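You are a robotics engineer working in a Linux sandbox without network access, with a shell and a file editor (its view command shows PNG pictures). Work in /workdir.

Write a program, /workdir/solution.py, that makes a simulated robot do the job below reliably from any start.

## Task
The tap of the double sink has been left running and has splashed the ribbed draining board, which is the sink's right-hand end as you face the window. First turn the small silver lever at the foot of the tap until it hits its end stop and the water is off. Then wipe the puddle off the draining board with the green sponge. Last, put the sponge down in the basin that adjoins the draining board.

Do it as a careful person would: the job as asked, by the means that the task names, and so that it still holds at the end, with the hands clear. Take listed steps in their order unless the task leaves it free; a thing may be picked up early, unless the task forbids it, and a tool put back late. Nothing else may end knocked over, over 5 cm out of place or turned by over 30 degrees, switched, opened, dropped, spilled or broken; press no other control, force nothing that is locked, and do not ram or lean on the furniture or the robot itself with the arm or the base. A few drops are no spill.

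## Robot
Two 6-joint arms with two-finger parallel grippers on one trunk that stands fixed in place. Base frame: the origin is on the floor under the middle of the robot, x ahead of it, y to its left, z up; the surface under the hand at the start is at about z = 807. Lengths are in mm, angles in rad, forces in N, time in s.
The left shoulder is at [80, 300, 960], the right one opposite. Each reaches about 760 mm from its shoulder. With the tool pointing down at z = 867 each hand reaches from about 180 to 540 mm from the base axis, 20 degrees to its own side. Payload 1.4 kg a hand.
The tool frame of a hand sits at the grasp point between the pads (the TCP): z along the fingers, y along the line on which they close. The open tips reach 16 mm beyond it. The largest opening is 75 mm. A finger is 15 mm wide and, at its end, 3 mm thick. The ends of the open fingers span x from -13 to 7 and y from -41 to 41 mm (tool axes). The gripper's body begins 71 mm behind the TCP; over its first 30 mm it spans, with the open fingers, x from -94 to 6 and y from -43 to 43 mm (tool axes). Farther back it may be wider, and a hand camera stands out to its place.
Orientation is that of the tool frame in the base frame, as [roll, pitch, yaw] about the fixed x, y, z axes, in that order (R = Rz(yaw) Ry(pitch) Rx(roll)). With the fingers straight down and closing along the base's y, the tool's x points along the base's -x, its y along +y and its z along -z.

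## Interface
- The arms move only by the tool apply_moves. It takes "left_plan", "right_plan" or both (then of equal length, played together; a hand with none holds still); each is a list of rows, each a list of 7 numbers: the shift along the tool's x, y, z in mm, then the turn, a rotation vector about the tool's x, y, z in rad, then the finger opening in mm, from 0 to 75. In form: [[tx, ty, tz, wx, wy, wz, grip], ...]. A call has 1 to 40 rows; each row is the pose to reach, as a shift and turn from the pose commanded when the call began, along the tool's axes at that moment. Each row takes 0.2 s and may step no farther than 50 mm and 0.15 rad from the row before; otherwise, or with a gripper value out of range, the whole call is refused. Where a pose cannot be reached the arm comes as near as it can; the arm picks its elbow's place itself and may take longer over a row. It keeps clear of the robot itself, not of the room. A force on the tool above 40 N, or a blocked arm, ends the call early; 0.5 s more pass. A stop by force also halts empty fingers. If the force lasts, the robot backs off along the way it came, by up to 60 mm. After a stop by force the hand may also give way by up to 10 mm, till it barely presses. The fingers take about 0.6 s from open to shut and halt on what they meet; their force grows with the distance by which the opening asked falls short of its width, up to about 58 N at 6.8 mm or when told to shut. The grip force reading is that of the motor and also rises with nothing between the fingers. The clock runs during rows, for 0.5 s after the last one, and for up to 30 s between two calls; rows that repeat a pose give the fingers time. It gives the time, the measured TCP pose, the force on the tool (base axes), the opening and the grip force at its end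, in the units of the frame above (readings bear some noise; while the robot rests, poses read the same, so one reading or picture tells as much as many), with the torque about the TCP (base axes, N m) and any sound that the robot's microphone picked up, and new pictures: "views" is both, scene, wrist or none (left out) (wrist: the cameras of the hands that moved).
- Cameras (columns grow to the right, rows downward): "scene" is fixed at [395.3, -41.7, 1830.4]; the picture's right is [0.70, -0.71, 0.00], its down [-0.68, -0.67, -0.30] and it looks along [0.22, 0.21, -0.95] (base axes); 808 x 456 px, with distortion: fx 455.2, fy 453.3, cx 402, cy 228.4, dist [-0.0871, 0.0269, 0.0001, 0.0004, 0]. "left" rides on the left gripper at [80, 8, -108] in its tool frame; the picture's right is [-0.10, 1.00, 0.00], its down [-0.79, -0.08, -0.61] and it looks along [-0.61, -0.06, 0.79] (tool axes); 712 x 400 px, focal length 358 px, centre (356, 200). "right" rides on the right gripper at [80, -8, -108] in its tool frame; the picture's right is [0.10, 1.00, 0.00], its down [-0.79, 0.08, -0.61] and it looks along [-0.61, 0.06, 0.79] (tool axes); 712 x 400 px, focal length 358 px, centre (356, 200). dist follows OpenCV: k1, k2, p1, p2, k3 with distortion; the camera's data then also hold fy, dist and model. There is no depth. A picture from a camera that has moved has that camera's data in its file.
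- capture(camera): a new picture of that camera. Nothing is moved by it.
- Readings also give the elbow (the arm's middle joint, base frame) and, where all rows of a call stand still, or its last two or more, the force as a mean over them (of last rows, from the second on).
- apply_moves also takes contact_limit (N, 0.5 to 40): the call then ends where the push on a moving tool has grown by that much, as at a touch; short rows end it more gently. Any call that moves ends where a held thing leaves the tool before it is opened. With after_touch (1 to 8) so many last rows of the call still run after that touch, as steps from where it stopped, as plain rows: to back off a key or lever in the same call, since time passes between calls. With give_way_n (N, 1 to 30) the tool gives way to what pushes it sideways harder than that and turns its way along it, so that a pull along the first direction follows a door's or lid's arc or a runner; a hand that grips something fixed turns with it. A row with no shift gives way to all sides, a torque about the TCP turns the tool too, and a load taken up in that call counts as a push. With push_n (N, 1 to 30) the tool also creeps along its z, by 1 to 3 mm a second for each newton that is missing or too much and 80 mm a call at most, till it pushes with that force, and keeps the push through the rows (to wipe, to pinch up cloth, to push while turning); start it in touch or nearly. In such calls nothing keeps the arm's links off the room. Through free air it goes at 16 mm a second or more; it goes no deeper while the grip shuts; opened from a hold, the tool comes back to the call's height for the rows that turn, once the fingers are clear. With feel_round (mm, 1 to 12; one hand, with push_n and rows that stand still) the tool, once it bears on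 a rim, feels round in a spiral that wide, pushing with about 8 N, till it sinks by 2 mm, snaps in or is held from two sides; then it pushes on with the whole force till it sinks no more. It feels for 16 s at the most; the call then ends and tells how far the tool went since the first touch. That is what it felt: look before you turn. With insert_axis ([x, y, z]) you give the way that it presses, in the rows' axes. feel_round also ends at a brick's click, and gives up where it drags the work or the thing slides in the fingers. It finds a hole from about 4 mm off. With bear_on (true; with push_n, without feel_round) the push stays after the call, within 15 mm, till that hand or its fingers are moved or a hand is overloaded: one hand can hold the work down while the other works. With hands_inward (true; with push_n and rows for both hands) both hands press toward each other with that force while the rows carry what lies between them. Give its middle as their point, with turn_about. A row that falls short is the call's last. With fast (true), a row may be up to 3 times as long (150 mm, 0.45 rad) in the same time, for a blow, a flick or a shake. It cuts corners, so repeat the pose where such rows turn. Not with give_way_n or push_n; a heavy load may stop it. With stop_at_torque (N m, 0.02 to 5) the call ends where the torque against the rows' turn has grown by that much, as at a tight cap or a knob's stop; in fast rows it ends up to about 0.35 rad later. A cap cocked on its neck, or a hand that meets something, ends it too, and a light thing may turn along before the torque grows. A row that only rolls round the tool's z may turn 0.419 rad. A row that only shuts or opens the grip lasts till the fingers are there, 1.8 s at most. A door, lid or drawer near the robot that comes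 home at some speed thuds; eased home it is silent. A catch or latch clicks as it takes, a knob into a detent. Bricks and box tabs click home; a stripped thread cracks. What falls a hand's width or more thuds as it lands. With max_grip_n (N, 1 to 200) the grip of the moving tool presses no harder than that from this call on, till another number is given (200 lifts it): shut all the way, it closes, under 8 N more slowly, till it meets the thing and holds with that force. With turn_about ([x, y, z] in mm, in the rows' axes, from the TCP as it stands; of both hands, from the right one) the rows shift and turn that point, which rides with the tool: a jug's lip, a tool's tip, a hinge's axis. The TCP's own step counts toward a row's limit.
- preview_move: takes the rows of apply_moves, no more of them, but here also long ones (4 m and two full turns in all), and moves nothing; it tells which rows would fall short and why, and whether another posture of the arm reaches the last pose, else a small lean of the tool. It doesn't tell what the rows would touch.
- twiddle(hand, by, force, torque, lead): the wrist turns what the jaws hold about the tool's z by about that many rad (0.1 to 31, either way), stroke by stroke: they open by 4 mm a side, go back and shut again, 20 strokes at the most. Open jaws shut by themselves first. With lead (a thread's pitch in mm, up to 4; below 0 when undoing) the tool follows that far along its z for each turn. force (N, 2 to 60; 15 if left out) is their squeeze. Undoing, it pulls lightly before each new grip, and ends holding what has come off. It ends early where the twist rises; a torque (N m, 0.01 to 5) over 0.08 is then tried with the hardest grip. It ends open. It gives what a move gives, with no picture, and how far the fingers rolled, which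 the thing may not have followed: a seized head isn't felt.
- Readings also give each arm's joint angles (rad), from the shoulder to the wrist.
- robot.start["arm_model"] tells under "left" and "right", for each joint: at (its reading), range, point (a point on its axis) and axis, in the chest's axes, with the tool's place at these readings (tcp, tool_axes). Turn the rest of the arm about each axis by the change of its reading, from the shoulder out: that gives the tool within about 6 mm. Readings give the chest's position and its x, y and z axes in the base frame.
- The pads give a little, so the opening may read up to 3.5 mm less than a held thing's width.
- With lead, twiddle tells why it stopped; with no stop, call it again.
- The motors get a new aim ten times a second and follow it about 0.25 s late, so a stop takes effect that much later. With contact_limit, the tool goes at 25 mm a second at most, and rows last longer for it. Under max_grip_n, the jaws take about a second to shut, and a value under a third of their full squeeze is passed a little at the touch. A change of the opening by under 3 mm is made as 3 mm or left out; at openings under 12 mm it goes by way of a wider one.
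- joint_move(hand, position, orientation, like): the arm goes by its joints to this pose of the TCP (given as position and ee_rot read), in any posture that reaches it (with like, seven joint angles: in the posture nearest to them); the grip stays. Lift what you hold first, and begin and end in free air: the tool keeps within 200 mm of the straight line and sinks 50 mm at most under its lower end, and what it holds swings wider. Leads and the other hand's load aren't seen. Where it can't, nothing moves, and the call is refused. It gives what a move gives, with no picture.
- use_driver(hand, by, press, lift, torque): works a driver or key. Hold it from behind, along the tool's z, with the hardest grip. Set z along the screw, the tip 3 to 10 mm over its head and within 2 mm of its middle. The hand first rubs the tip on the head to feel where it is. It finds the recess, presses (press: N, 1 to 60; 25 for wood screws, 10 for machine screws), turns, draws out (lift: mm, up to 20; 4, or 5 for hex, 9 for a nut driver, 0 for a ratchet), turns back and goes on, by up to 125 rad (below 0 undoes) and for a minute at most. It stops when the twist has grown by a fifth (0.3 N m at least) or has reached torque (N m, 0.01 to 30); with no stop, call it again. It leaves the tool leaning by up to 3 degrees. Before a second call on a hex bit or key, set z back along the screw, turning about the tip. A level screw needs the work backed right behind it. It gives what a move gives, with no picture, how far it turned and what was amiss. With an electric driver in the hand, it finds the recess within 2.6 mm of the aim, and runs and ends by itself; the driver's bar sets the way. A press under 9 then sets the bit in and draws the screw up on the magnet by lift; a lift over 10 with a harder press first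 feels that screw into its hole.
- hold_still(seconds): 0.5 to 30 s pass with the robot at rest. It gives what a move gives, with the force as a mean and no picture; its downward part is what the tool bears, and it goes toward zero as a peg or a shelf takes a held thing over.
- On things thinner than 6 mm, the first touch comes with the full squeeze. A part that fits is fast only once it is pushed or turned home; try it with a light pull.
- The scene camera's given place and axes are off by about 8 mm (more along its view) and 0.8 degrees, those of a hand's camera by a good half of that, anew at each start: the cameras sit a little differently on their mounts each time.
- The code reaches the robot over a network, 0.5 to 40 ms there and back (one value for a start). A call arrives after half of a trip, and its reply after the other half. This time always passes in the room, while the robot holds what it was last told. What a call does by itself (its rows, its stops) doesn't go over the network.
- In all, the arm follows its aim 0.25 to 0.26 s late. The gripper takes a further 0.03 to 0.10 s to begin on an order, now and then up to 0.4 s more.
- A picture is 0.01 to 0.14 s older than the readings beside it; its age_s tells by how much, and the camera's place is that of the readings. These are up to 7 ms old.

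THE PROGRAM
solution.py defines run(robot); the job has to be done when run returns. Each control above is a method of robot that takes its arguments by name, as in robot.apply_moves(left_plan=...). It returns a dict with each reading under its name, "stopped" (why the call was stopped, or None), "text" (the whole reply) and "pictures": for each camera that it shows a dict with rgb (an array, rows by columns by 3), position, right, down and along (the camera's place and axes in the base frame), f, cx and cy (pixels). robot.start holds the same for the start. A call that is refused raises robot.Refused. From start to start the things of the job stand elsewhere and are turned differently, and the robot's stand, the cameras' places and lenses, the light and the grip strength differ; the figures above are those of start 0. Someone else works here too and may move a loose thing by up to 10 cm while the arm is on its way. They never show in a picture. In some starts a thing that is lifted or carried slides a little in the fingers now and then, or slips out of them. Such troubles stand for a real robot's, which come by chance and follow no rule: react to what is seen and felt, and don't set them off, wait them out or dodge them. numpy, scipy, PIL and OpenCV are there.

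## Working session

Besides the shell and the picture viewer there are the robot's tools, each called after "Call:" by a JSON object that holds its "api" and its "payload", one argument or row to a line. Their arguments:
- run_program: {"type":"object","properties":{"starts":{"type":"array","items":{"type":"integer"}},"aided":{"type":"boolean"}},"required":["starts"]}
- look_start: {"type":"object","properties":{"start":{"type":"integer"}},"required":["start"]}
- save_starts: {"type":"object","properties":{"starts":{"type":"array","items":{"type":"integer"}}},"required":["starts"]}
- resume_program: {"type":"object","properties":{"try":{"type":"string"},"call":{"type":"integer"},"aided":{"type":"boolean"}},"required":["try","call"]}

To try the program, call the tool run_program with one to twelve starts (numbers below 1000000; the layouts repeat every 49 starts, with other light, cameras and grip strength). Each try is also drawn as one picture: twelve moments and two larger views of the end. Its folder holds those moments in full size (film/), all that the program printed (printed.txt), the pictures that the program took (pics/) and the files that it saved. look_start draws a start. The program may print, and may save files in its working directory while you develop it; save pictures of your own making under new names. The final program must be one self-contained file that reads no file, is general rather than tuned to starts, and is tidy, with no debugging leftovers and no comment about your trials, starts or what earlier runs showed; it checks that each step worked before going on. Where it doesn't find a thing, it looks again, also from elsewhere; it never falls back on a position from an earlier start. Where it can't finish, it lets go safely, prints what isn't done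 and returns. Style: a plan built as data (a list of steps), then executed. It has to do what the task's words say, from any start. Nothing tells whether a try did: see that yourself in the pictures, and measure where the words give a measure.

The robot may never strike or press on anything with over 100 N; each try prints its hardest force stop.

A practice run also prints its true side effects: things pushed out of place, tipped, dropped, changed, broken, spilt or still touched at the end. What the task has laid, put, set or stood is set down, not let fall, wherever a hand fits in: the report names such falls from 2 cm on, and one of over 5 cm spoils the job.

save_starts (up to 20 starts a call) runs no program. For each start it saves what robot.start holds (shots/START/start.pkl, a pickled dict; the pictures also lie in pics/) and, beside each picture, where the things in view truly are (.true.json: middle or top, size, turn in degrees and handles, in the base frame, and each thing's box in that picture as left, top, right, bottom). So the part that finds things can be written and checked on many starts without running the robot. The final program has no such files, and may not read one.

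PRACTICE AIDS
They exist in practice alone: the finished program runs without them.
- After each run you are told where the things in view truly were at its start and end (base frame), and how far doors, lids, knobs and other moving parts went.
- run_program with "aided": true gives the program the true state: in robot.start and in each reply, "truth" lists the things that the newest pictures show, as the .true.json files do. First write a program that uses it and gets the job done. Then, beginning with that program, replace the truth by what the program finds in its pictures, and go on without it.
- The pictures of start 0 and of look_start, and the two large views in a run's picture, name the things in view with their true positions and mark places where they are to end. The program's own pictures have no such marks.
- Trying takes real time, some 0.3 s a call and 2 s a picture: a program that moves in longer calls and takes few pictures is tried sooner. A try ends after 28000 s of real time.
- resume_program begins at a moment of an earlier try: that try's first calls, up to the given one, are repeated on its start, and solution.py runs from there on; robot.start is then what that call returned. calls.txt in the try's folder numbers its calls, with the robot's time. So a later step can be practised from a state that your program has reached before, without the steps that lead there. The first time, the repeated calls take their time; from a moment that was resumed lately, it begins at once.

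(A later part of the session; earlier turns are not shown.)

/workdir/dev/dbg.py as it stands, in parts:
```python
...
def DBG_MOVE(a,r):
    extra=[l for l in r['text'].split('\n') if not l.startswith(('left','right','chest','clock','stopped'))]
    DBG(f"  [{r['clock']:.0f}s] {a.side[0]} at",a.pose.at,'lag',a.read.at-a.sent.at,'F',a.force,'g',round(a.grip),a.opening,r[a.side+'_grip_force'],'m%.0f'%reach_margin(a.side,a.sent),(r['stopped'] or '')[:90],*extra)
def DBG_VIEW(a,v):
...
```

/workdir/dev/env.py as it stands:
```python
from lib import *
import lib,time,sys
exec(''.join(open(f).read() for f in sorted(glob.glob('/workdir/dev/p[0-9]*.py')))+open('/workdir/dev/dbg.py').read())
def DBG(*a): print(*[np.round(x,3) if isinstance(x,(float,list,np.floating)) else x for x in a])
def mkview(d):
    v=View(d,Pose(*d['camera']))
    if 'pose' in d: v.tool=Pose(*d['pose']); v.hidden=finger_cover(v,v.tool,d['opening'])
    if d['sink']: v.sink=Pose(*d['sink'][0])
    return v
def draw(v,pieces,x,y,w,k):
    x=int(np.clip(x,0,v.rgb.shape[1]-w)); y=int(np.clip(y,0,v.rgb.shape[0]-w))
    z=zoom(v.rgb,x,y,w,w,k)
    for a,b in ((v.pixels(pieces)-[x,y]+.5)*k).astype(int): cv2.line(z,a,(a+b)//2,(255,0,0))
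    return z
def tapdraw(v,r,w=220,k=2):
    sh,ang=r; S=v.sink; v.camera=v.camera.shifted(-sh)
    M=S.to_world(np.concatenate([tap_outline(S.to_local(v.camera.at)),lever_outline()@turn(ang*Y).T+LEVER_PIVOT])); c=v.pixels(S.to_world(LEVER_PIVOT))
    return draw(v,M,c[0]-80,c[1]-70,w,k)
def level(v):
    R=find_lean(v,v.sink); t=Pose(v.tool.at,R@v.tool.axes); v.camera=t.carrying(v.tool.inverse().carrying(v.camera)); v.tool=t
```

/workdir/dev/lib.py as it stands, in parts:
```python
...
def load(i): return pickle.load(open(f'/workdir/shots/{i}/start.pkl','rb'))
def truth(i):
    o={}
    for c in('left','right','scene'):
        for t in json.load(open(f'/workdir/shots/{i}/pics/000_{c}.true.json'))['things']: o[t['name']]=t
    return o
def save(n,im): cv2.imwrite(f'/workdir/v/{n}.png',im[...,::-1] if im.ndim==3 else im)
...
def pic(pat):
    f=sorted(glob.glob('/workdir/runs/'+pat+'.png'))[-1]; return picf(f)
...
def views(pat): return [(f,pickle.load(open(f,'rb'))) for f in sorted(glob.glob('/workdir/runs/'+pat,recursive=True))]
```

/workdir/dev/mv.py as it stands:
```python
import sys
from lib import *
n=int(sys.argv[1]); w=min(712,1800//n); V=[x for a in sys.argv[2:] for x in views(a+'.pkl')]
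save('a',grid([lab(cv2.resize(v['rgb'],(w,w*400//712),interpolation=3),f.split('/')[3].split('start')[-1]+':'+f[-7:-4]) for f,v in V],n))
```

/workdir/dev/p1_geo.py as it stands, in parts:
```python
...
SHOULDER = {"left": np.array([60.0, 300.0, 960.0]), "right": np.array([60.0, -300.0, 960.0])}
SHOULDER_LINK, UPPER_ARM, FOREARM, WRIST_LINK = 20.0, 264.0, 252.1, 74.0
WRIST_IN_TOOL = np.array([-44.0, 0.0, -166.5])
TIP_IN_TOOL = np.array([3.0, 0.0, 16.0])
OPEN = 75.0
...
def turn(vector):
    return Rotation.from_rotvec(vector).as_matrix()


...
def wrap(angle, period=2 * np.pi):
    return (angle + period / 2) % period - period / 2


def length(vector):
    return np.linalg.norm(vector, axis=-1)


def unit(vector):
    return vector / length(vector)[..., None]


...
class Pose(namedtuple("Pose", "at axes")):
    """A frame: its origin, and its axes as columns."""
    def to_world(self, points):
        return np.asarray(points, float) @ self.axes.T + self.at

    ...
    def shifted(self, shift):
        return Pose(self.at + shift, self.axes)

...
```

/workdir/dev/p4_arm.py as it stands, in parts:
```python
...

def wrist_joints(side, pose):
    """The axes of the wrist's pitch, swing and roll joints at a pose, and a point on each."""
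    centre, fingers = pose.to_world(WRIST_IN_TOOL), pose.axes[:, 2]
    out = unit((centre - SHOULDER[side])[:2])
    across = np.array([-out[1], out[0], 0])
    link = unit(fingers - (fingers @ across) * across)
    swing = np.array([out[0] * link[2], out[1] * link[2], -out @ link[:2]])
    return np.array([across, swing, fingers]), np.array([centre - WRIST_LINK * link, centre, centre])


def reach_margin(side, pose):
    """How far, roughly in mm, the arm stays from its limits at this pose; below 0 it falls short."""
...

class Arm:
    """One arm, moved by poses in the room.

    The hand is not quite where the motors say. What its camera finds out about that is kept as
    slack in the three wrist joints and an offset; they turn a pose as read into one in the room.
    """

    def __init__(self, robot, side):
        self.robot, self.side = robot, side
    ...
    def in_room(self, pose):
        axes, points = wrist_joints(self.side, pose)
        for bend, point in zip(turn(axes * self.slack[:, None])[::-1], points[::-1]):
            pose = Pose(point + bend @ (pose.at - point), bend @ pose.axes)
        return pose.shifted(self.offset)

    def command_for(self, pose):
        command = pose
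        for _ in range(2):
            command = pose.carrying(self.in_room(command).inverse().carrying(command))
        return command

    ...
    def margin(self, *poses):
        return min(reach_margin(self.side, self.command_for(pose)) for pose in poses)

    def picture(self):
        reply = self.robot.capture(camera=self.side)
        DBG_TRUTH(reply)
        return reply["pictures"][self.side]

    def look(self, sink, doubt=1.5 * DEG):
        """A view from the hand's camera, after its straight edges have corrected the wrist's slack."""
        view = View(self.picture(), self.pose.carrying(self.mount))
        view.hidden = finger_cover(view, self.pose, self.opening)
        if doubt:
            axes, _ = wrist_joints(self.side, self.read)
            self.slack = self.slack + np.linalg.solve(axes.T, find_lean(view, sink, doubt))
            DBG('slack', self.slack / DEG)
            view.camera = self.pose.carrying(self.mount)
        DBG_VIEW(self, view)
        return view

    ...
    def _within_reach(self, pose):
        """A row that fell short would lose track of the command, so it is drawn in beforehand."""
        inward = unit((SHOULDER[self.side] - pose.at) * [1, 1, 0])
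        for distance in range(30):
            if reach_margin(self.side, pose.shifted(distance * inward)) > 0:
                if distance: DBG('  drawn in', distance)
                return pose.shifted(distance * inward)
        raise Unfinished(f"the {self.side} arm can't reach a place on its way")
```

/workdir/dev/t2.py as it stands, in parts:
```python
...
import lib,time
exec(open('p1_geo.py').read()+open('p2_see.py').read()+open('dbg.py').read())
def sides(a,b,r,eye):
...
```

```bash
cd /workdir/dev; cat ../runs/007*/log.txt; python3 mv.py 5 '007*/view*'
```

```text
sink [583.1 252.4 852.7   0.1] [0.3, 0.15, 0.19]
mount [-6.9 -2.1  5.3] [-0.3  0.1 -0. ] 0.605
mount [ 3.8 -0.7 -0.2] [ 0.   0.  -0.1] 0.627
  [7s] l at [598.3 252.8 952.4] lag [-4.7 -1.7 -0.3] F [-5.5  1.7 -1. ] g 0 0.0 45.1 m94 
  TRUE tap lever 50.0
  TRUE sponge ([552.0, -151.0, 859.0], 23, 875.0, [60, 90])
lean [-2.3 -1.3  0.7] 5820.438 7915.929
slack [-0.5  0.6 -2.4]
  view 1 left
tap [ 14.8 -20.8  -9.6] [48.9  0.1  0.1 -0.2] [0.46, 0.47, 0.3, 0.28] 0.467
  [10s] l at [713.3 310.6 948.2] lag [ 0.6 -0.7  5.5] F [-9.4  0.4  0. ] g 0 0.0 45.0 m39 
lean [-0.   0.1  0.2] 7215.887 9268.733
slack [-0.4  0.3 -2.6]
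  view 2 left
tap [-0.4  0.4  0.2] [50.4  0.3  0.  -0. ] [0.47, 0.47, 0.29, 0.47] 0.474
  [14s] l at [784.  372.4 996.8] lag [-2.4 -0.6  6.7] F [-7.5  0.   0. ] g 0 0.0 44.6 m6 
  [15s] l at [786.6 373.  989.9] lag [-2.3 -0.5  6.6] F [-12.4   0.4   0.1] g 0 0.0 44.8 m4 
  view 3 left
  [16s] l at [787.8 372.3 987.4] lag [-1.1 -1.2 12.1] F [-7.6  0.4  1.9] g 0 0.0 45.1 m5 
h 80.677 [-0.3 -0.9 -0.1]
  [17s] l at [788.9 372.1 981.8] lag [ 0.  -1.4 14.5] F [ 0.9 -0.1  2.1] g 0 0.0 45.0 m6 
h 75.08 [-0.3 -1.  -0. ]
  view 4 left
  [18s] l at [790.2 372.3 980. ] lag [ 3.  -1.1 20.7] F [ 4.4 -1.   2. ] g 0 0.0 45.0 m9 
h 73.328 [-0.3 -2.6 -0. ]
  [19s] l at [790.6 372.1 980.7] lag [ 5.5 -1.1 29.3] F [10.6  0.   1.4] g 0 0.0 45.1 m12 
h 73.992 [-0.4 -4.8 -0.1]
  TRUE tap lever 49.9
  view 5 left
  [20s] l at [790.8 372.1 979.6] lag [ 5.  -1.1 36.2] F [-1.7 -0.8  3.1] g 0 0.0 45.2 m11 
h 72.9 [-0.3 -5.  -0.1]
  [22s] l at [790.9 371.9 979.7] lag [ 6.3 -1.2 44.3] F [2.5 0.3 3.5] g 0 0.0 45.1 m13 
h 73.035 [-0.4 -6.3  0. ]
  TRUE tap lever 49.8
  view 6 left
  [23s] l at [790.9 371.9 979.6] lag [ 6.1 -1.2 52.1] F [ 0.8 -0.2  4.6] g 0 0.0 44.9 m13 
h 72.855 [-0.4 -7.   0. ]
  [24s] l at [791.1 371.5 979.7] lag [ 6.6 -1.6 60.2] F [ 6.7 -0.3  5.3] g 0 0.0 45.5 m14 
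h 72.987 [-0.5 -8.1 -0. ]
  view 7 left
  [25s] l at [791.  372.6 978.8] lag [ 6.4 -0.5 67.3] F [-14.5  -0.1   6.2] g 0 0.0 45.0 m14 
h 72.108 [-0.4 -9.   0. ]
  [26s] l at [791.6 372.5 979.5] lag [ 7.9 -0.5 76. ] F [-1.4 -0.8  7.1] g 0 0.0 44.9 m15 
h 72.834 [ -0.4 -10.1   0.1]
  TRUE tap lever 49.7
  view 8 left
  [28s] l at [792.1 372.8 979.5] lag [ 7.6 -0.3 83.9] F [-13.4  -0.3   7.5] g 0 0.0 44.9 m14 
h 72.768 [ -0.3 -11.5   0.3]
  [29s] l at [793.3 372.8 979.9] lag [ 9.  -0.3 92.3] F [-5.7  0.5  7.3] g 0 0.0 45.3 m14 
h 73.194 [ -0.3 -12.6   0.5]
  view 9 left
  [30s] l at [794.2 373.  980. ] lag [  9.4  -0.1 100.4] F [-11.7   0.    9.5] g 0 0.0 45.2 m13 
h 73.323 [ -0.3 -13.8   0.6]
  [31s] l at [794.9 374.5 980.1] lag [ 10.    1.3 108.4] F [-15.5   0.    9.7] g 0 0.0 44.8 m12 
h 73.354 [ -0.3 -15.1   0.8]
  view 10 left
  [32s] l at [795.5 374.1 980.8] lag [ 10.7   0.9 117.1] F [-11.8   0.6   9.7] g 0 0.0 45.0 m11 
h 74.082 [ -0.2 -16.4   1. ]
  [33s] l at [797.4 375.  981.8] lag [ 11.8   1.8 126.1] F [-1.9 -1.2  9. ] g 0 0.0 44.4 m10 
h 75.1 [ -0.1 -17.4   1.2]
  TRUE tap lever 50.0
  view 11 left
  [37s] l at [797.4 374.2 999. ] lag [ 0.  -0.8 -7.8] F [-12.7   1.   -0.3] g 0 0.0 45.1 m7 
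  [39s] l at [696.9 313.1 932.7] lag [-0.9  3.4 -9.9] F [-3.   1.1 -2. ] g 0 0.0 44.7 m54 
  TRUE tap lever 46.7
lean [0.1 0.1 0.2] 6600.309 8895.501
slack [-0.3  0.1 -2.6]
  view 12 left
  [41s] l at [606.  251.6 947.8] lag [ 3.  -2.9 -4.9] F [ 3.5 -1.  -1. ] g 0 0.0 45.1 m91 
lean [-0.  -0.1 -0.2] 6099.341 8404.55
slack [-0.4  0.3 -2.5]
  view 13 left
  [43s] l at [479.5 291.4 961.3] lag [ 1.1 -0.3 -1.4] F [ 7.  -1.6  0.4] g 0 0.0 45.0 m92 
  [46s] r at [ 400.5 -378.8  980.2] lag [0.5 1.2 0.2] F [ 3.7 -2.6  2.2] g 75 74.9 0.0 m60 
lean [ 1.7 -0.3 -2. ] 4698.607 6617.016
slack [-0.4  0.8  2.7]
  view 14 right
  view 15 scene
scene sponge [ 552.9 -137.4  870. ] 59.959 0.589
  [49s] r at [ 552.3 -139.4  949. ] lag [-0.5 -2.   6. ] F [-8.1 -2.4 -1.6] g 75 74.9 0.0 m21 
lean [-1.4 -0.1  0.1] 4578.888 5802.325
slack [0. 2. 2.]
  view 16 right
hand sponge [ 554.5 -155.6  859.6] 21.443 0.954
  [52s] r at [ 553.4 -140.6  907.3] lag [ 0.5 -3.2 -5.6] F [6.3 0.9 1. ] g 75 74.9 0.0 m62 
lean [ 0.4 -0.1  0.3] 4884.572 6160.162
slack [-0.1  1.6  1.9]
  view 17 right
hand sponge [ 519.7 -150.7  854.2] 12.082 0.876
  [53s] r at [ 551.6 -139.5  903.1] lag [-1.3 -2.1 -4.8] F [ 7.3  0.8 -0.8] g 75 74.9 0.0 m78 
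  [54s] r at [ 550.3 -138.7  903.4] lag [-4.  -3.5 -9.4] F [ 0.6 -0.9 -1.3] g 75 74.9 0.0 m76 
  [55s] r at [ 555.6 -135.8  912.3] lag [-1.4 -1.9 -5. ] F [-0.5 -0.7 -1.9] g 75 74.9 0.0 m73 
  [56s] r at [ 555.9 -135.8  911.8] lag [ 1.5 -0.4 -1.2] F [4.3 1.4 0.7] g 75 74.9 0.0 m76 
  [57s] r at [ 557.5 -134.6  885.4] lag [3.  0.8 7.5] F [ 0.5 -0.3  1.5] g 75 74.9 0.0 m88 
  TRUE sponge ([551.0, -152.0, 859.0], 24, 875.0, [60, 89])
  view 18 right
  [59s] r at [ 557.5 -134.7  885.4] lag [3.  0.7 7.5] F [ 0.1 -0.4  2.6] g 56 56.6 3.5 m88 
  TRUE sponge ([552.0, -154.0, 859.0], 19, 875.0, [61, 88])
  view 19 right
  [60s] r at [ 557.7 -134.9  885.8] lag [3.2 0.5 7.9] F [ 0.   0.1 -0.7] g 50 49.4 5.8 m88 stopped in row 2 (right hand): the held thing left the tool; the commanded pose is now the
  TRUE sponge ([552.0, -154.0, 859.0], 18, 875.0, [61, 88])
  view 20 right
  [61s] r at [ 557.7 -135.5  885.5] lag [ 3.2 -0.1  7.6] F [-0.7 -0.4 -0.8] g 44 43.7 6.7 m88 stopped in row 2 (right hand): the held thing left the tool; the commanded pose is now the
  TRUE sponge ([552.0, -154.0, 859.0], 16, 876.0, [62, 87])
  view 21 right
  [62s] r at [ 555.1 -136.6  917.3] lag [ 0.6 -1.2 -0.5] F [ 0.1  0.4 -2.4] g 44 43.7 6.2 m74 
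  TRUE sponge ([549.0, -155.0, 888.0], 16, 906.0, [62, 88])
  view 22 right
  [63s] r at [521.  -97.  917.3] lag [ 1.7 -0.9  4.2] F [3.7 2.2 0.1] g 44 43.7 6.8 m80 
  [65s] r at [524.1 -97.1 895.2] lag [ 4.8 -1.  14.1] F [0.4 0.3 2.2] g 44 43.7 6.9 m91 
  [66s] r at [525.9 -96.7 886.9] lag [ 6.6 -0.6 13.8] F [0.  0.4 1.8] g 44 43.7 6.1 m94 
  [67s] r at [527.3 -95.5 885.1] lag [ 8.   0.6 18. ] F [-0.1 -0.4  2.8] g 44 43.7 6.2 m96 
  [68s] r at [527.4 -95.3 884.8] lag [ 8.1  0.8 23.7] F [-0.9  0.3  6.2] g 44 43.7 6.7 m98 
  TRUE sponge ([520.0, -111.0, 859.0], 23, 876.0, [62, 87])
  view 23 right
  [72s] r at [519.    1.4 886.8] lag [ 12.  -16.7  25.5] F [-5.  -6.6  4.3] g 44 43.3 5.4 m85 
  TRUE sponge ([513.0, -18.0, 860.0], 22, 877.0, [61, 87])
  view 24 right
  [75s] r at [534.9 -66.1 886.1] lag [15.4 29.9 25.2] F [-1.5  4.   3.9] g 44 43.3 4.7 m98 
  [76s] r at [519.5 -95.1 922.9] lag [ 0.2  1.  -0.1] F [-3.4 -0.9 -1.1] g 44 43.7 6.9 m76 
  TRUE sponge ([511.0, -109.0, 894.0], 23, 912.0, [63, 88])
  view 25 right
  [78s] r at [ 490.1 -241.5  937.2] lag [ 5.9 -0.9  4.1] F [ 3.8  0.2 -0.5] g 44 43.7 6.5 m78 
  TRUE sponge ([484.0, -256.0, 909.0], 23, 926.0, [62, 88])
  view 26 scene
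```

View /workdir/v/a.png

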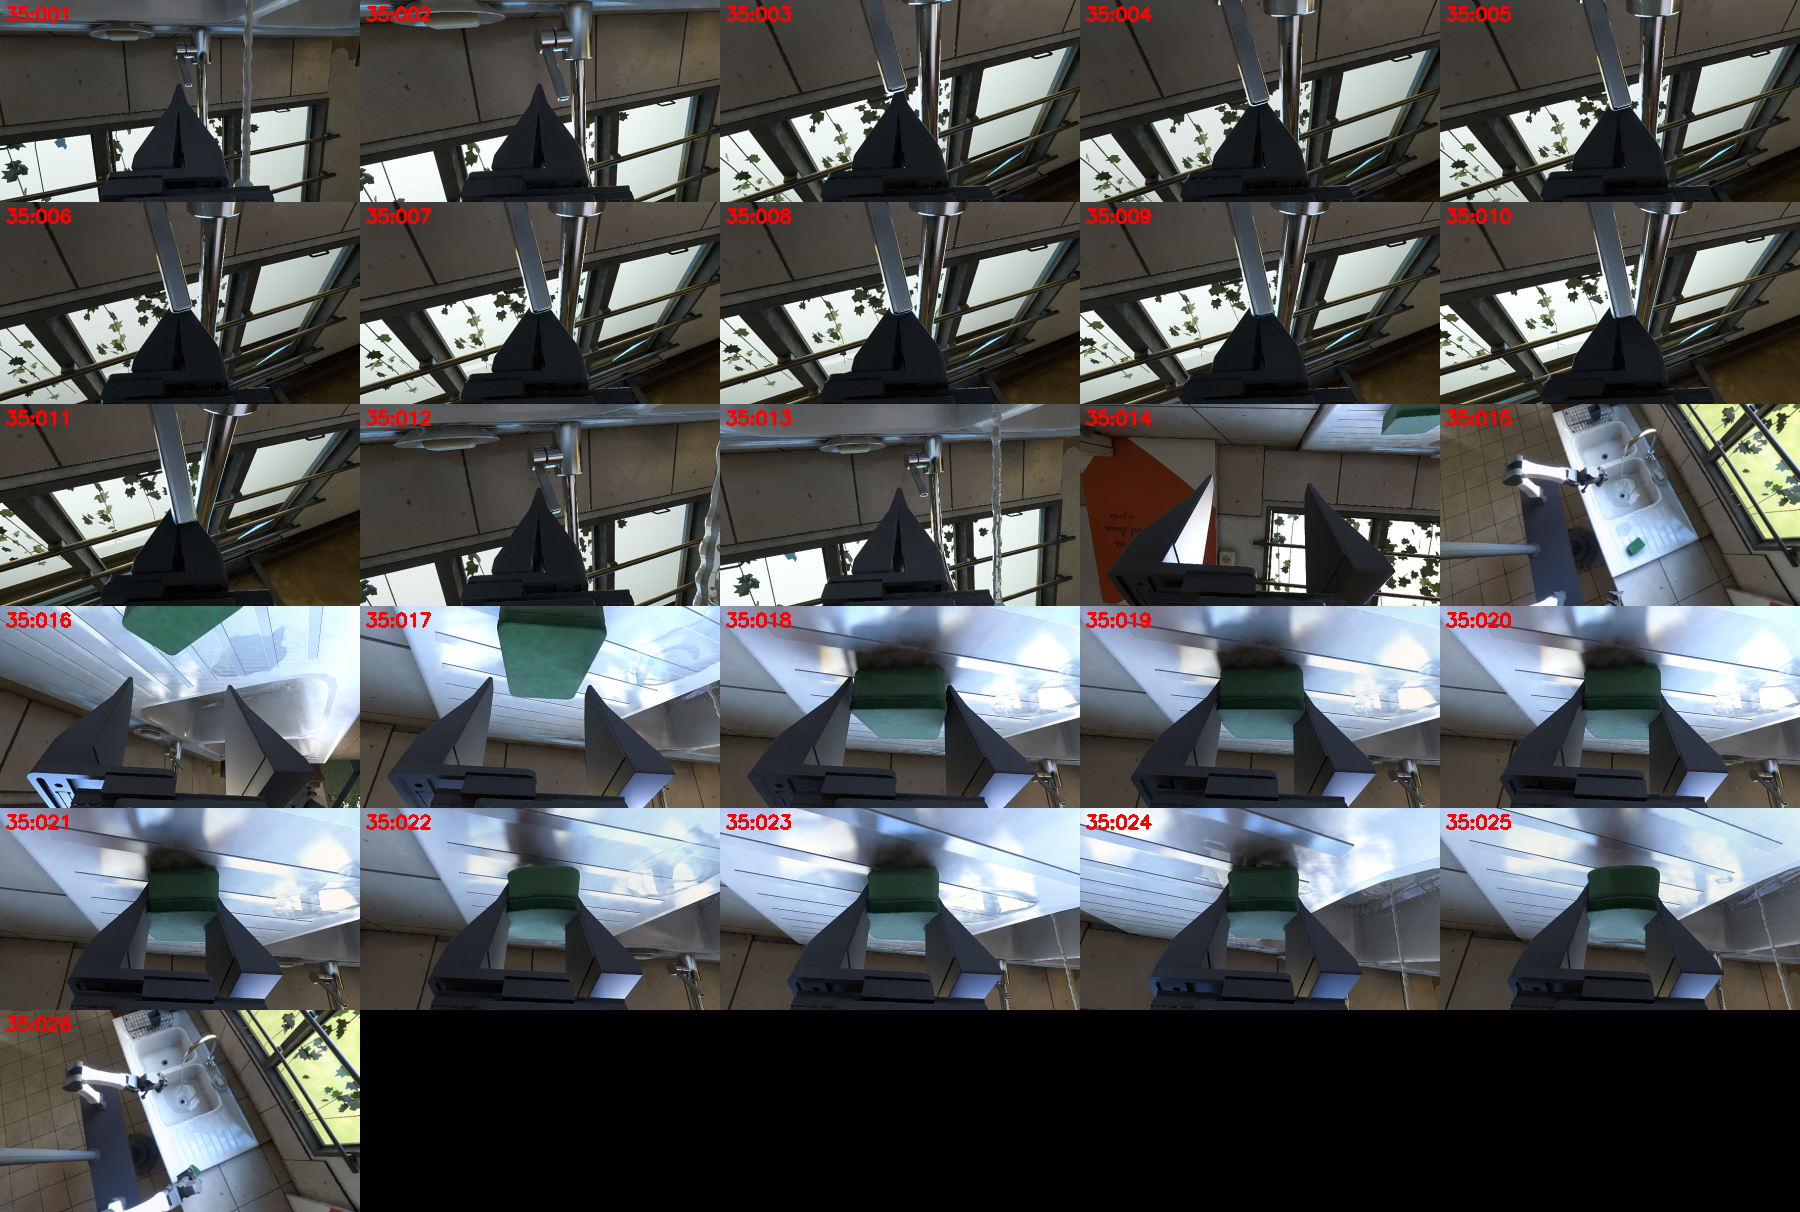

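```bash
cd /workdir/dev; python3 - <<'E'
s=open('p4_arm.py').read()
a=s.index('def wrist_joints'); b=s.index('class Arm')
s=s[:a]+'''Posture = namedtuple("Posture", "axes points margin")


def posture(side, pose):
    """The six joints' axes, a point on each, and how far (about mm) the arm stays from its limits."""
    base, centre, fingers = SHOULDER[side], pose.to_world(WRIST_IN_TOOL), pose.axes[:, 2]
    outward = unit((centre - base) * [1, 1, 0])
    across = np.array([-outward[1], outward[0], 0])

    def direction(angle):
        return np.sin(angle) * outward + np.cos(angle) * Z

    pitch = np.arctan2(fingers @ outward, fingers[2])
    swing = direction(pitch + np.pi / 2)
    shoulder, wrist = base + SHOULDER_LINK * outward, centre - WRIST_LINK * direction(pitch)
    span = length(wrist - shoulder)
    bend = np.arccos(np.clip((span ** 2 - UPPER_ARM ** 2 - FOREARM ** 2) / (2 * UPPER_ARM * FOREARM), -1, 1))
    lean = (np.arctan2((wrist - shoulder) @ outward, wrist[2] - shoulder[2])
            - np.arctan2(FOREARM * np.sin(bend), UPPER_ARM + FOREARM * np.cos(bend)))
    roll = np.arctan2(swing @ pose.axes[:, 1], swing @ pose.axes[:, 0])
    spare = min(1.53 - abs(wrap(pitch - lean - bend)), 1.53 - abs(np.arcsin(fingers @ across)),
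                2.05 - abs(roll), 2.8 - bend)
    return Posture(np.array([Z, across, across, across, swing, fingers]),
                   np.array([base, shoulder, shoulder + UPPER_ARM * direction(lean), wrist, centre, centre]),
                   min(UPPER_ARM + FOREARM - 3 - span, 100 * spare))


def bent(pose, joints, angles):
    """The tool's pose after each joint has turned on by its angle."""
    for bend, point in zip(turn(joints.axes * angles[:, None])[::-1], joints.points[::-1]):
        pose = Pose(point + bend @ (pose.at - point), bend @ pose.axes)
    return pose


'''+s[b:]
a=s.index('        axes, points = wrist_joints'); b=s.index('    def command_for')
s=s[:a]+'''        return bent(pose, posture(self.side, pose), np.r_[0, 0, 0, self.slack]).shifted(self.offset)

'''+s[b:]
s=s.replace("reach_margin(self.side, self.command_for(pose))","posture(self.side, self.command_for(pose)).margin").replace("reach_margin(self.side, pose.shifted(distance * inward))","posture(self.side, pose.shifted(distance * inward)).margin").replace("axes, _ = wrist_joints(self.side, self.read)","axes = posture(self.side, self.read).axes[3:]")
s=s.replace('''    def picture(self):''','''    def pressing(self, pose, force):
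        """The aim with which the soft joints, held back at the pose, exert this force there."""
        joints = posture(self.side, self._within_reach(self.command_for(pose)))
        torques = np.cross(joints.axes, pose.at - self.offset - joints.points) @ force
        return bent(pose.shifted(-self.offset), joints, torques / JOINT_STIFFNESS).shifted(self.offset)

    def picture(self):''')
open('p4_arm.py','w').write(s)
s=open('p1_geo.py').read().replace("TIP_IN_TOOL","JOINT_STIFFNESS = np.array([80e3, 80e3, 80e3, 11e3, 11e3, 11e3])  # N mm per rad\nTIP_IN_TOOL");open('p1_geo.py','w').write(s)
s=open('dbg.py').read().replace("reach_margin(a.side,a.sent)","posture(a.side,a.sent).margin");open('dbg.py','w').write(s)
E
cat > t5.py <<'E'
exec(open('env.py').read())
ims=[]
def idx(rgb):
    r,g,b=cv2.GaussianBlur(rgb.astype(np.float32),(0,0),.8).transpose(2,0,1)+4
    e=(2*g-r-b)/g
    return cv2.applyColorMap(np.clip(e*255/.6,0,255).astype(np.uint8),cv2.COLORMAP_JET)[...,::-1]
for i in(3,35,36,39,28,38,11,47,6):
    p=load(i)['pictures']['scene']; b=truth(i)['sponge']['box']; x,y=(b[0]+b[2])//2,min(405,(b[1]+b[3])//2); c=p['rgb'][y-50:y+50,x-50:x+50]; ims.append(cv2.resize(np.vstack([c,idx(c)]),None,fx=2,fy=2)); print(i,c[50,50],c[85,85],c[10,10])
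H=[cv2.resize(np.vstack([d['rgb'],idx(d['rgb'])]),(450,500)) for d in [views('007*/view017*')[0][1],views('007*/view018*')[0][1],views('007*/view014*')[0][1],pic('005*/pics/010_right')]]
save('a',np.vstack([np.hstack(ims),np.hstack(H)]))
E
python3 t5.py
```

```text
3 [ 69 152 140] [215 254 254] [255 255 255]
35 [ 54 121 108] [ 91 109 136] [196 230 254]
36 [ 53 130 119] [117 150 186] [169 225 255]
39 [ 55 121 100] [139 152 177] [227 253 255]
28 [ 42 102  88] [154 193 224] [168 210 238]
38 [ 48 110  98] [200 234 253] [198 234 253]
11 [37 73 62] [114 136 163] [ 91 113 137]
47 [32 81 64] [162 193 223] [134 159 185]
6 [ 48 104  84] [182 209 236] [158 176 198]
```

View /workdir/v/a.png

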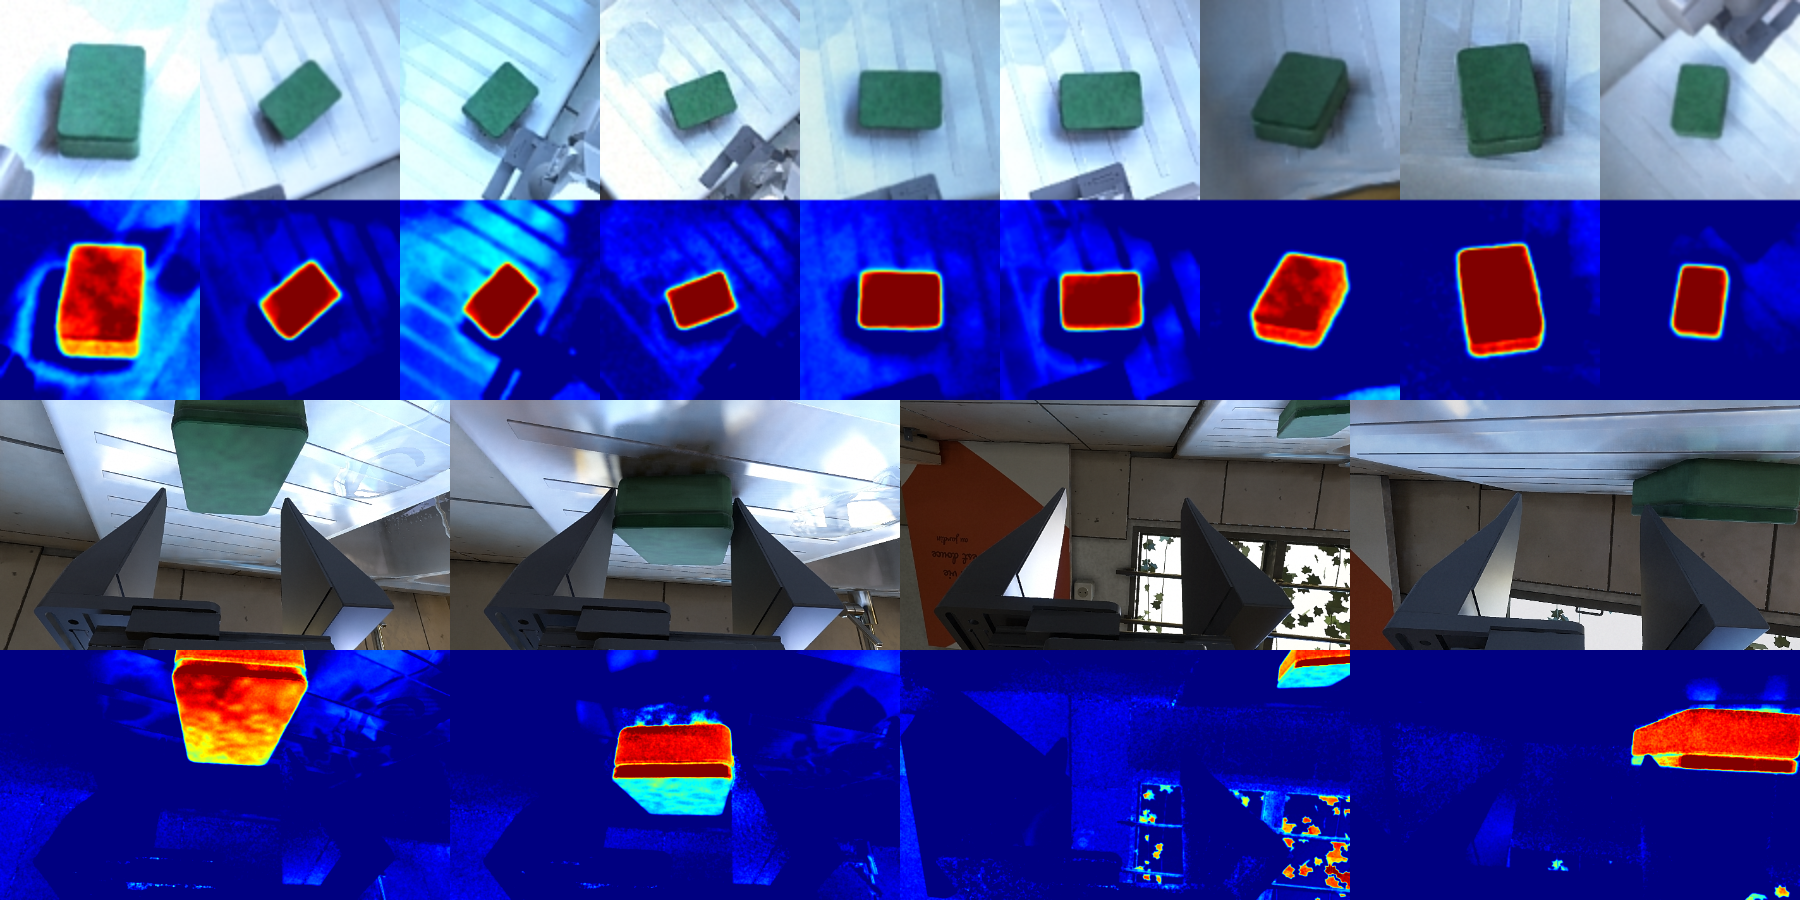

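```bash
cd /workdir/dev && ls && cat p1_geo.py p2_see.py
```

```text
core0.py
dbg.py
env.py
fing.py
lib.py
mos.py
mv.py
p1_geo.py
p2_see.py
p3_tap.py
p4_arm.py
reg.py
t1.py
t2.py
t3.py
t4.py
t5.py
x1.py
x2.py
"""Shut the tap, wipe the draining board, and lay the sponge in the basin beside it.

Lengths are in mm and angles in rad. The sink's own frame has its origin over the middle of the
right basin, level with the draining board; x points to the window, y to the left and z up.
"""
from collections import namedtuple
from itertools import product

import cv2
import numpy as np
from scipy.optimize import least_squares
from scipy.spatial.transform import Rotation

DEG = np.pi / 180
X, Y, Z = np.eye(3)

# The shapes by which things are recognised (sink frame).
SINK_X, SINK_Y = (-273, 310), (-490, 815)
BASIN_HALF_X, BASIN_CORNER, BASIN_DEPTH = 208, 70, 165
RIGHT_BASIN_Y, LEFT_BASIN_Y = (-177, 175), (217, 530)
RIB_XS, RIB_Y, RIB_WIDTH = np.linspace(-183, 179, 9), (-466, -215), 11
TAP_FOOT = np.array([261.7, 148.0, 0.0])
SPOUT_MOUTH = np.array([57.0, 105.0, 255.0])
FOOT_HEIGHT, FOOT_RADIUS, SPOUT_RADIUS, HUB_RADIUS = 76.0, 22.0, 10.7, 16.0
LEVER_PIVOT = np.array([261.7, 95.0, 45.0])
LEVER_LENGTH, LEVER_WIDTH, LEVER_THICKNESS, LEVER_TRAVEL = 92.0, 12.0, 6.5, 50 * DEG
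SPONGE_SIZE = np.array([90.0, 60.0, 29.0])
SPONGE_REST = 17.5  # height of its middle when it lies on the ribs

# The robot.
SHOULDER = {"left": np.array([60.0, 300.0, 960.0]), "right": np.array([60.0, -300.0, 960.0])}
SHOULDER_LINK, UPPER_ARM, FOREARM, WRIST_LINK = 20.0, 264.0, 252.1, 74.0
WRIST_IN_TOOL = np.array([-44.0, 0.0, -166.5])
JOINT_STIFFNESS = np.array([80e3, 80e3, 80e3, 11e3, 11e3, 11e3])  # N mm per rad
TIP_IN_TOOL = np.array([3.0, 0.0, 16.0])
OPEN = 75.0


class Unfinished(Exception):
    """A step could not be brought to its end."""


# ---------------------------------------------------------------- geometry

def turn(vector):
    return Rotation.from_rotvec(vector).as_matrix()


def turn_between(start, end):
    """Rotation vector, in base axes, that takes one orientation to another."""
    return Rotation.from_matrix(end @ start.T).as_rotvec()


def wrap(angle, period=2 * np.pi):
    return (angle + period / 2) % period - period / 2


def length(vector):
    return np.linalg.norm(vector, axis=-1)


def unit(vector):
    return vector / length(vector)[..., None]


def bearing(vector):
    return np.arctan2(vector[..., 1], vector[..., 0])


def hand_axes(heading, tilt, roll=0.0):
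    """Tool axes with the fingers raised from straight down by tilt toward the heading."""
    return turn(heading * Z) @ turn((np.pi - tilt) * Y) @ turn(roll * Z)


class Pose(namedtuple("Pose", "at axes")):
    """A frame: its origin, and its axes as columns."""

    def to_world(self, points):
        return np.asarray(points, float) @ self.axes.T + self.at

    def to_local(self, points):
        return (np.asarray(points, float) - self.at) @ self.axes

    def shifted(self, shift):
        return Pose(self.at + shift, self.axes)

    def carrying(self, local):
        return Pose(self.to_world(local.at), self.axes @ local.axes)

    def inverse(self):
        return Pose(-self.at @ self.axes, self.axes.T)

    def toward(self, other, share):
        return Pose(self.at + share * (other.at - self.at),
                    turn(share * turn_between(self.axes, other.axes)) @ self.axes)

    @property
    def heading(self):
        return bearing(self.axes[:, 0])


def segments(points, spacing):
    """A polyline cut into short pieces: an array of pieces by 2 ends by 3 coordinates."""
    pieces = []
    points = np.asarray(points, float)
    for start, end in zip(points, points[1:]):
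        cuts = np.linspace(start, end, max(1, round(length(end - start) / spacing)) + 1)
        pieces += zip(cuts, cuts[1:])
    return np.array(pieces)


def rounded_rectangle(xs, ys, radius, z, per_corner=4):
    centres = [(xs[1] - radius, ys[1] - radius), (xs[0] + radius, ys[1] - radius),
               (xs[0] + radius, ys[0] + radius), (xs[1] - radius, ys[0] + radius)]
    ring = [(x + radius * np.cos(a), y + radius * np.sin(a), z)
            for k, (x, y) in enumerate(centres)
            for a in np.linspace(k, k + 1, per_corner) * np.pi / 2]
    return np.array(ring + ring[:1])


# ---------------------------------------------------------------- pictures

class View:
    """A picture with its camera. The camera's axes are the picture's right, down and along."""

    DIRECTIONS = 12

    def __init__(self, picture, camera=None):
        self.rgb = np.asarray(picture["rgb"], np.uint8)
        self.camera = camera or Pose(
            np.array(picture["position"], float),
            np.column_stack([picture["right"], picture["down"], picture["along"]]))
        self.focal = np.array([picture["f"], picture.get("fy", picture["f"])])
        self.centre = np.array([picture["cx"], picture["cy"]])
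        self.distortion = picture.get("dist")
        self.hidden = np.zeros(self.rgb.shape[:2], bool)
        self._edges = {}

    def pixels(self, points):
        local = self.camera.to_local(points)
        flat = local[..., :2] / np.maximum(local[..., 2:], 1.0)
        if self.distortion is not None:
            k1, k2, p1, p2, k3 = self.distortion
            r2 = np.minimum((flat ** 2).sum(-1, keepdims=True), 4.0)
            flat = (flat * (1 + r2 * (k1 + r2 * (k2 + r2 * k3)))
                    + 2 * flat.prod(-1, keepdims=True) * [p1, p2] + (r2 + 2 * flat ** 2) * [p2, p1])
        return flat * self.focal + self.centre

    def shows(self, pixels, margin=0):
        size = np.array(self.rgb.shape[1::-1])
        return ((pixels >= margin) & (pixels <= size - 1 - margin)).all(-1)

    def sample(self, image, points):
        """An image of this view, resampled at a two-dimensional grid of points in the room."""
        return cv2.remap(image, self.pixels(points).astype(np.float32), None, cv2.INTER_LINEAR)

    def edges(self, blur):
        """For each pixel and direction, how clearly an edge runs that way."""
        if not self._edges:
            tones = cv2.GaussianBlur(np.log(self.rgb.astype(np.float32) + 25), (0, 0), 0.7)
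            gx, gy = (cv2.Scharr(tones, -1, *order) / 32 for order in ((1, 0), (0, 1)))
            cos2, sin2 = (gy * gy - gx * gx).mean(2), (-2 * gx * gy).mean(2)
            contrast, direction = np.hypot(cos2, sin2) ** 0.5, np.arctan2(sin2, cos2) / 2
            angles = np.arange(self.DIRECTIONS, dtype=np.float32) * np.pi / self.DIRECTIONS
            tuning = np.exp(4 * (np.cos(2 * (direction[..., None] - angles)) - 1))
            tuning -= tuning.mean(2, keepdims=True)
            self._edges[0] = tuning * (~self.hidden * contrast / (contrast + 0.025))[..., None]
        if blur not in self._edges:
            self._edges[blur] = cv2.GaussianBlur(self._edges[0], (0, 0), blur)
        return self._edges[blur]

    def support(self, pieces, blur=0.7):
        """How well the picture's edges bear out each piece of an outline."""
        ends = self.pixels(pieces)
        middle = ends.mean(-2)
        seen = self.shows(middle, 1)
        cell = np.rint(middle * seen[..., None]).astype(int)
        way = np.rint(bearing(ends[..., 1, :] - ends[..., 0, :]) / np.pi * self.DIRECTIONS)
        return seen * self.edges(blur)[cell[..., 1], cell[..., 0], way.astype(int) % self.DIRECTIONS]


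def climb(score, guess, spread, blurs, crowd=120):
    """Cross-entropy search for the parameters with the best score, one round for each blur."""
    random = np.random.default_rng(0)
    best = middle = np.array(guess, float)
    scatter = np.diag(np.square(spread, dtype=float))
    for blur in blurs:
        trials = np.vstack([best, random.multivariate_normal(middle, scatter, crowd)])
        scores = score(trials, blur)
        elite = trials[np.argsort(-scores)[:crowd // 8]]
        scatter = 0.4 * scatter + 0.6 * (elite - middle).T @ (elite - middle) / len(elite)
        best, middle = elite[0], elite.mean(0)
    return best, scores.max()


def placed(points, origins, axes):
    """The points in each of many frames."""
    moved = points.reshape(-1, 3) @ axes.transpose(0, 2, 1) + origins[:, None]
    return moved.reshape(len(origins), *points.shape)


def best_few(trials, scores, count, apart):
    """The best trials that lie at least so far apart."""
    chosen = []
    for index in np.argsort(-scores):
        if all((np.abs(trials[index] - other) > apart).any() for other in chosen):
            chosen.append(trials[index])
            if len(chosen) == count:
                break
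    return chosen


def grid(*ranges):
    return np.stack(np.meshgrid(*ranges, indexing="ij"), -1).astype(float)


SHARPENING = [3] * 4 + [1.5] * 6 + [0.7] * 10


def sink_outline(spacing):
    lines = [rounded_rectangle(SINK_X, SINK_Y, 5, 0, 2)]
    for (low, high), (out, z) in product((RIGHT_BASIN_Y, LEFT_BASIN_Y), ((0, -3), (10, 0))):
        half = BASIN_HALF_X + out
        lines.append(rounded_rectangle((-half, half), (low - out, high + out), BASIN_CORNER + out, z))
    for x, side in product(RIB_XS, (-0.5, 0.5)):
        lines.append([(x + side * RIB_WIDTH, y, 1) for y in RIB_Y])
    rim = segments(lines[0], spacing / 2)
    return np.concatenate([rim] + [segments(line, spacing) for line in lines[1:]])


def find_sink(view):
    """The sink's frame from a picture of the scene camera, or None."""
    def score_with(outline):
        def score(trials, blur):
            pieces = placed(outline, trials[:, :3], turn(trials[:, 3:] * Z))
            return view.support(pieces, blur).mean(1)
        return score

    trials = grid(np.arange(400, 720, 14), np.arange(-100, 540, 14), [840],
                  np.arange(-15, 16, 2.5) * DEG).reshape(-1, 4)
    coarse, fine = score_with(sink_outline(130)), score_with(sink_outline(35))
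    scores = np.concatenate([coarse(part, 3) for part in np.array_split(trials, 30)])
    fits = [climb(fine, guess, [8, 8, 12, DEG], SHARPENING)
            for guess in best_few(trials, scores, 3, [30, 30, 1, 4 * DEG])]
    best, quality = max(fits, key=lambda fit: fit[1])
    DBG('sink', best, [f[1] for f in fits])
    return Pose(best[:3], turn(best[3] * Z)) if quality > 0.1 else None


def finger_outline():
    """The edges of the open fingers as the hand's camera sees them (tool frame)."""
    back = [(5, 2, 15.5), (6.5, 6.9, -12), (6.5, 22.1, -49)]
    pad = [(-5, 0, 15), (-19, 0, -1), (-39, 0, -31)]
    tip = [(5, 2, 15.7), (5, 0, 15.7), (-5, 0, 15.7)]
    finger = np.concatenate([segments(back, 2.5), segments(pad, 3), segments(tip, 1.5)])
    finger += OPEN / 2 * Y
    return np.concatenate([finger, finger * [1, -1, 1]])


def find_camera_mount(picture, tool):
    """Where a hand's camera really sits in the tool frame, judged by the open fingers in view."""
    given = tool.inverse().carrying(View(picture).camera)
    view, outline = View(picture, given), finger_outline()

    def score(trials, blur):
        pieces = placed(outline, trials[:, :3], turn(trials[:, 3:]))
        return view.support(pieces, blur).mean(1) - 0.004 * length(trials[:, 3:] / (0.5 * DEG)) ** 2

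    best, quality = climb(score, np.zeros(6), [5] * 3 + [0.4 * DEG] * 3, [6] * 3 + SHARPENING, 300)
    DBG('mount', best[:3], best[3:] / DEG, quality)
    return Pose(best[:3], turn(best[3:])).inverse().carrying(given) if quality > 0.25 else None
```

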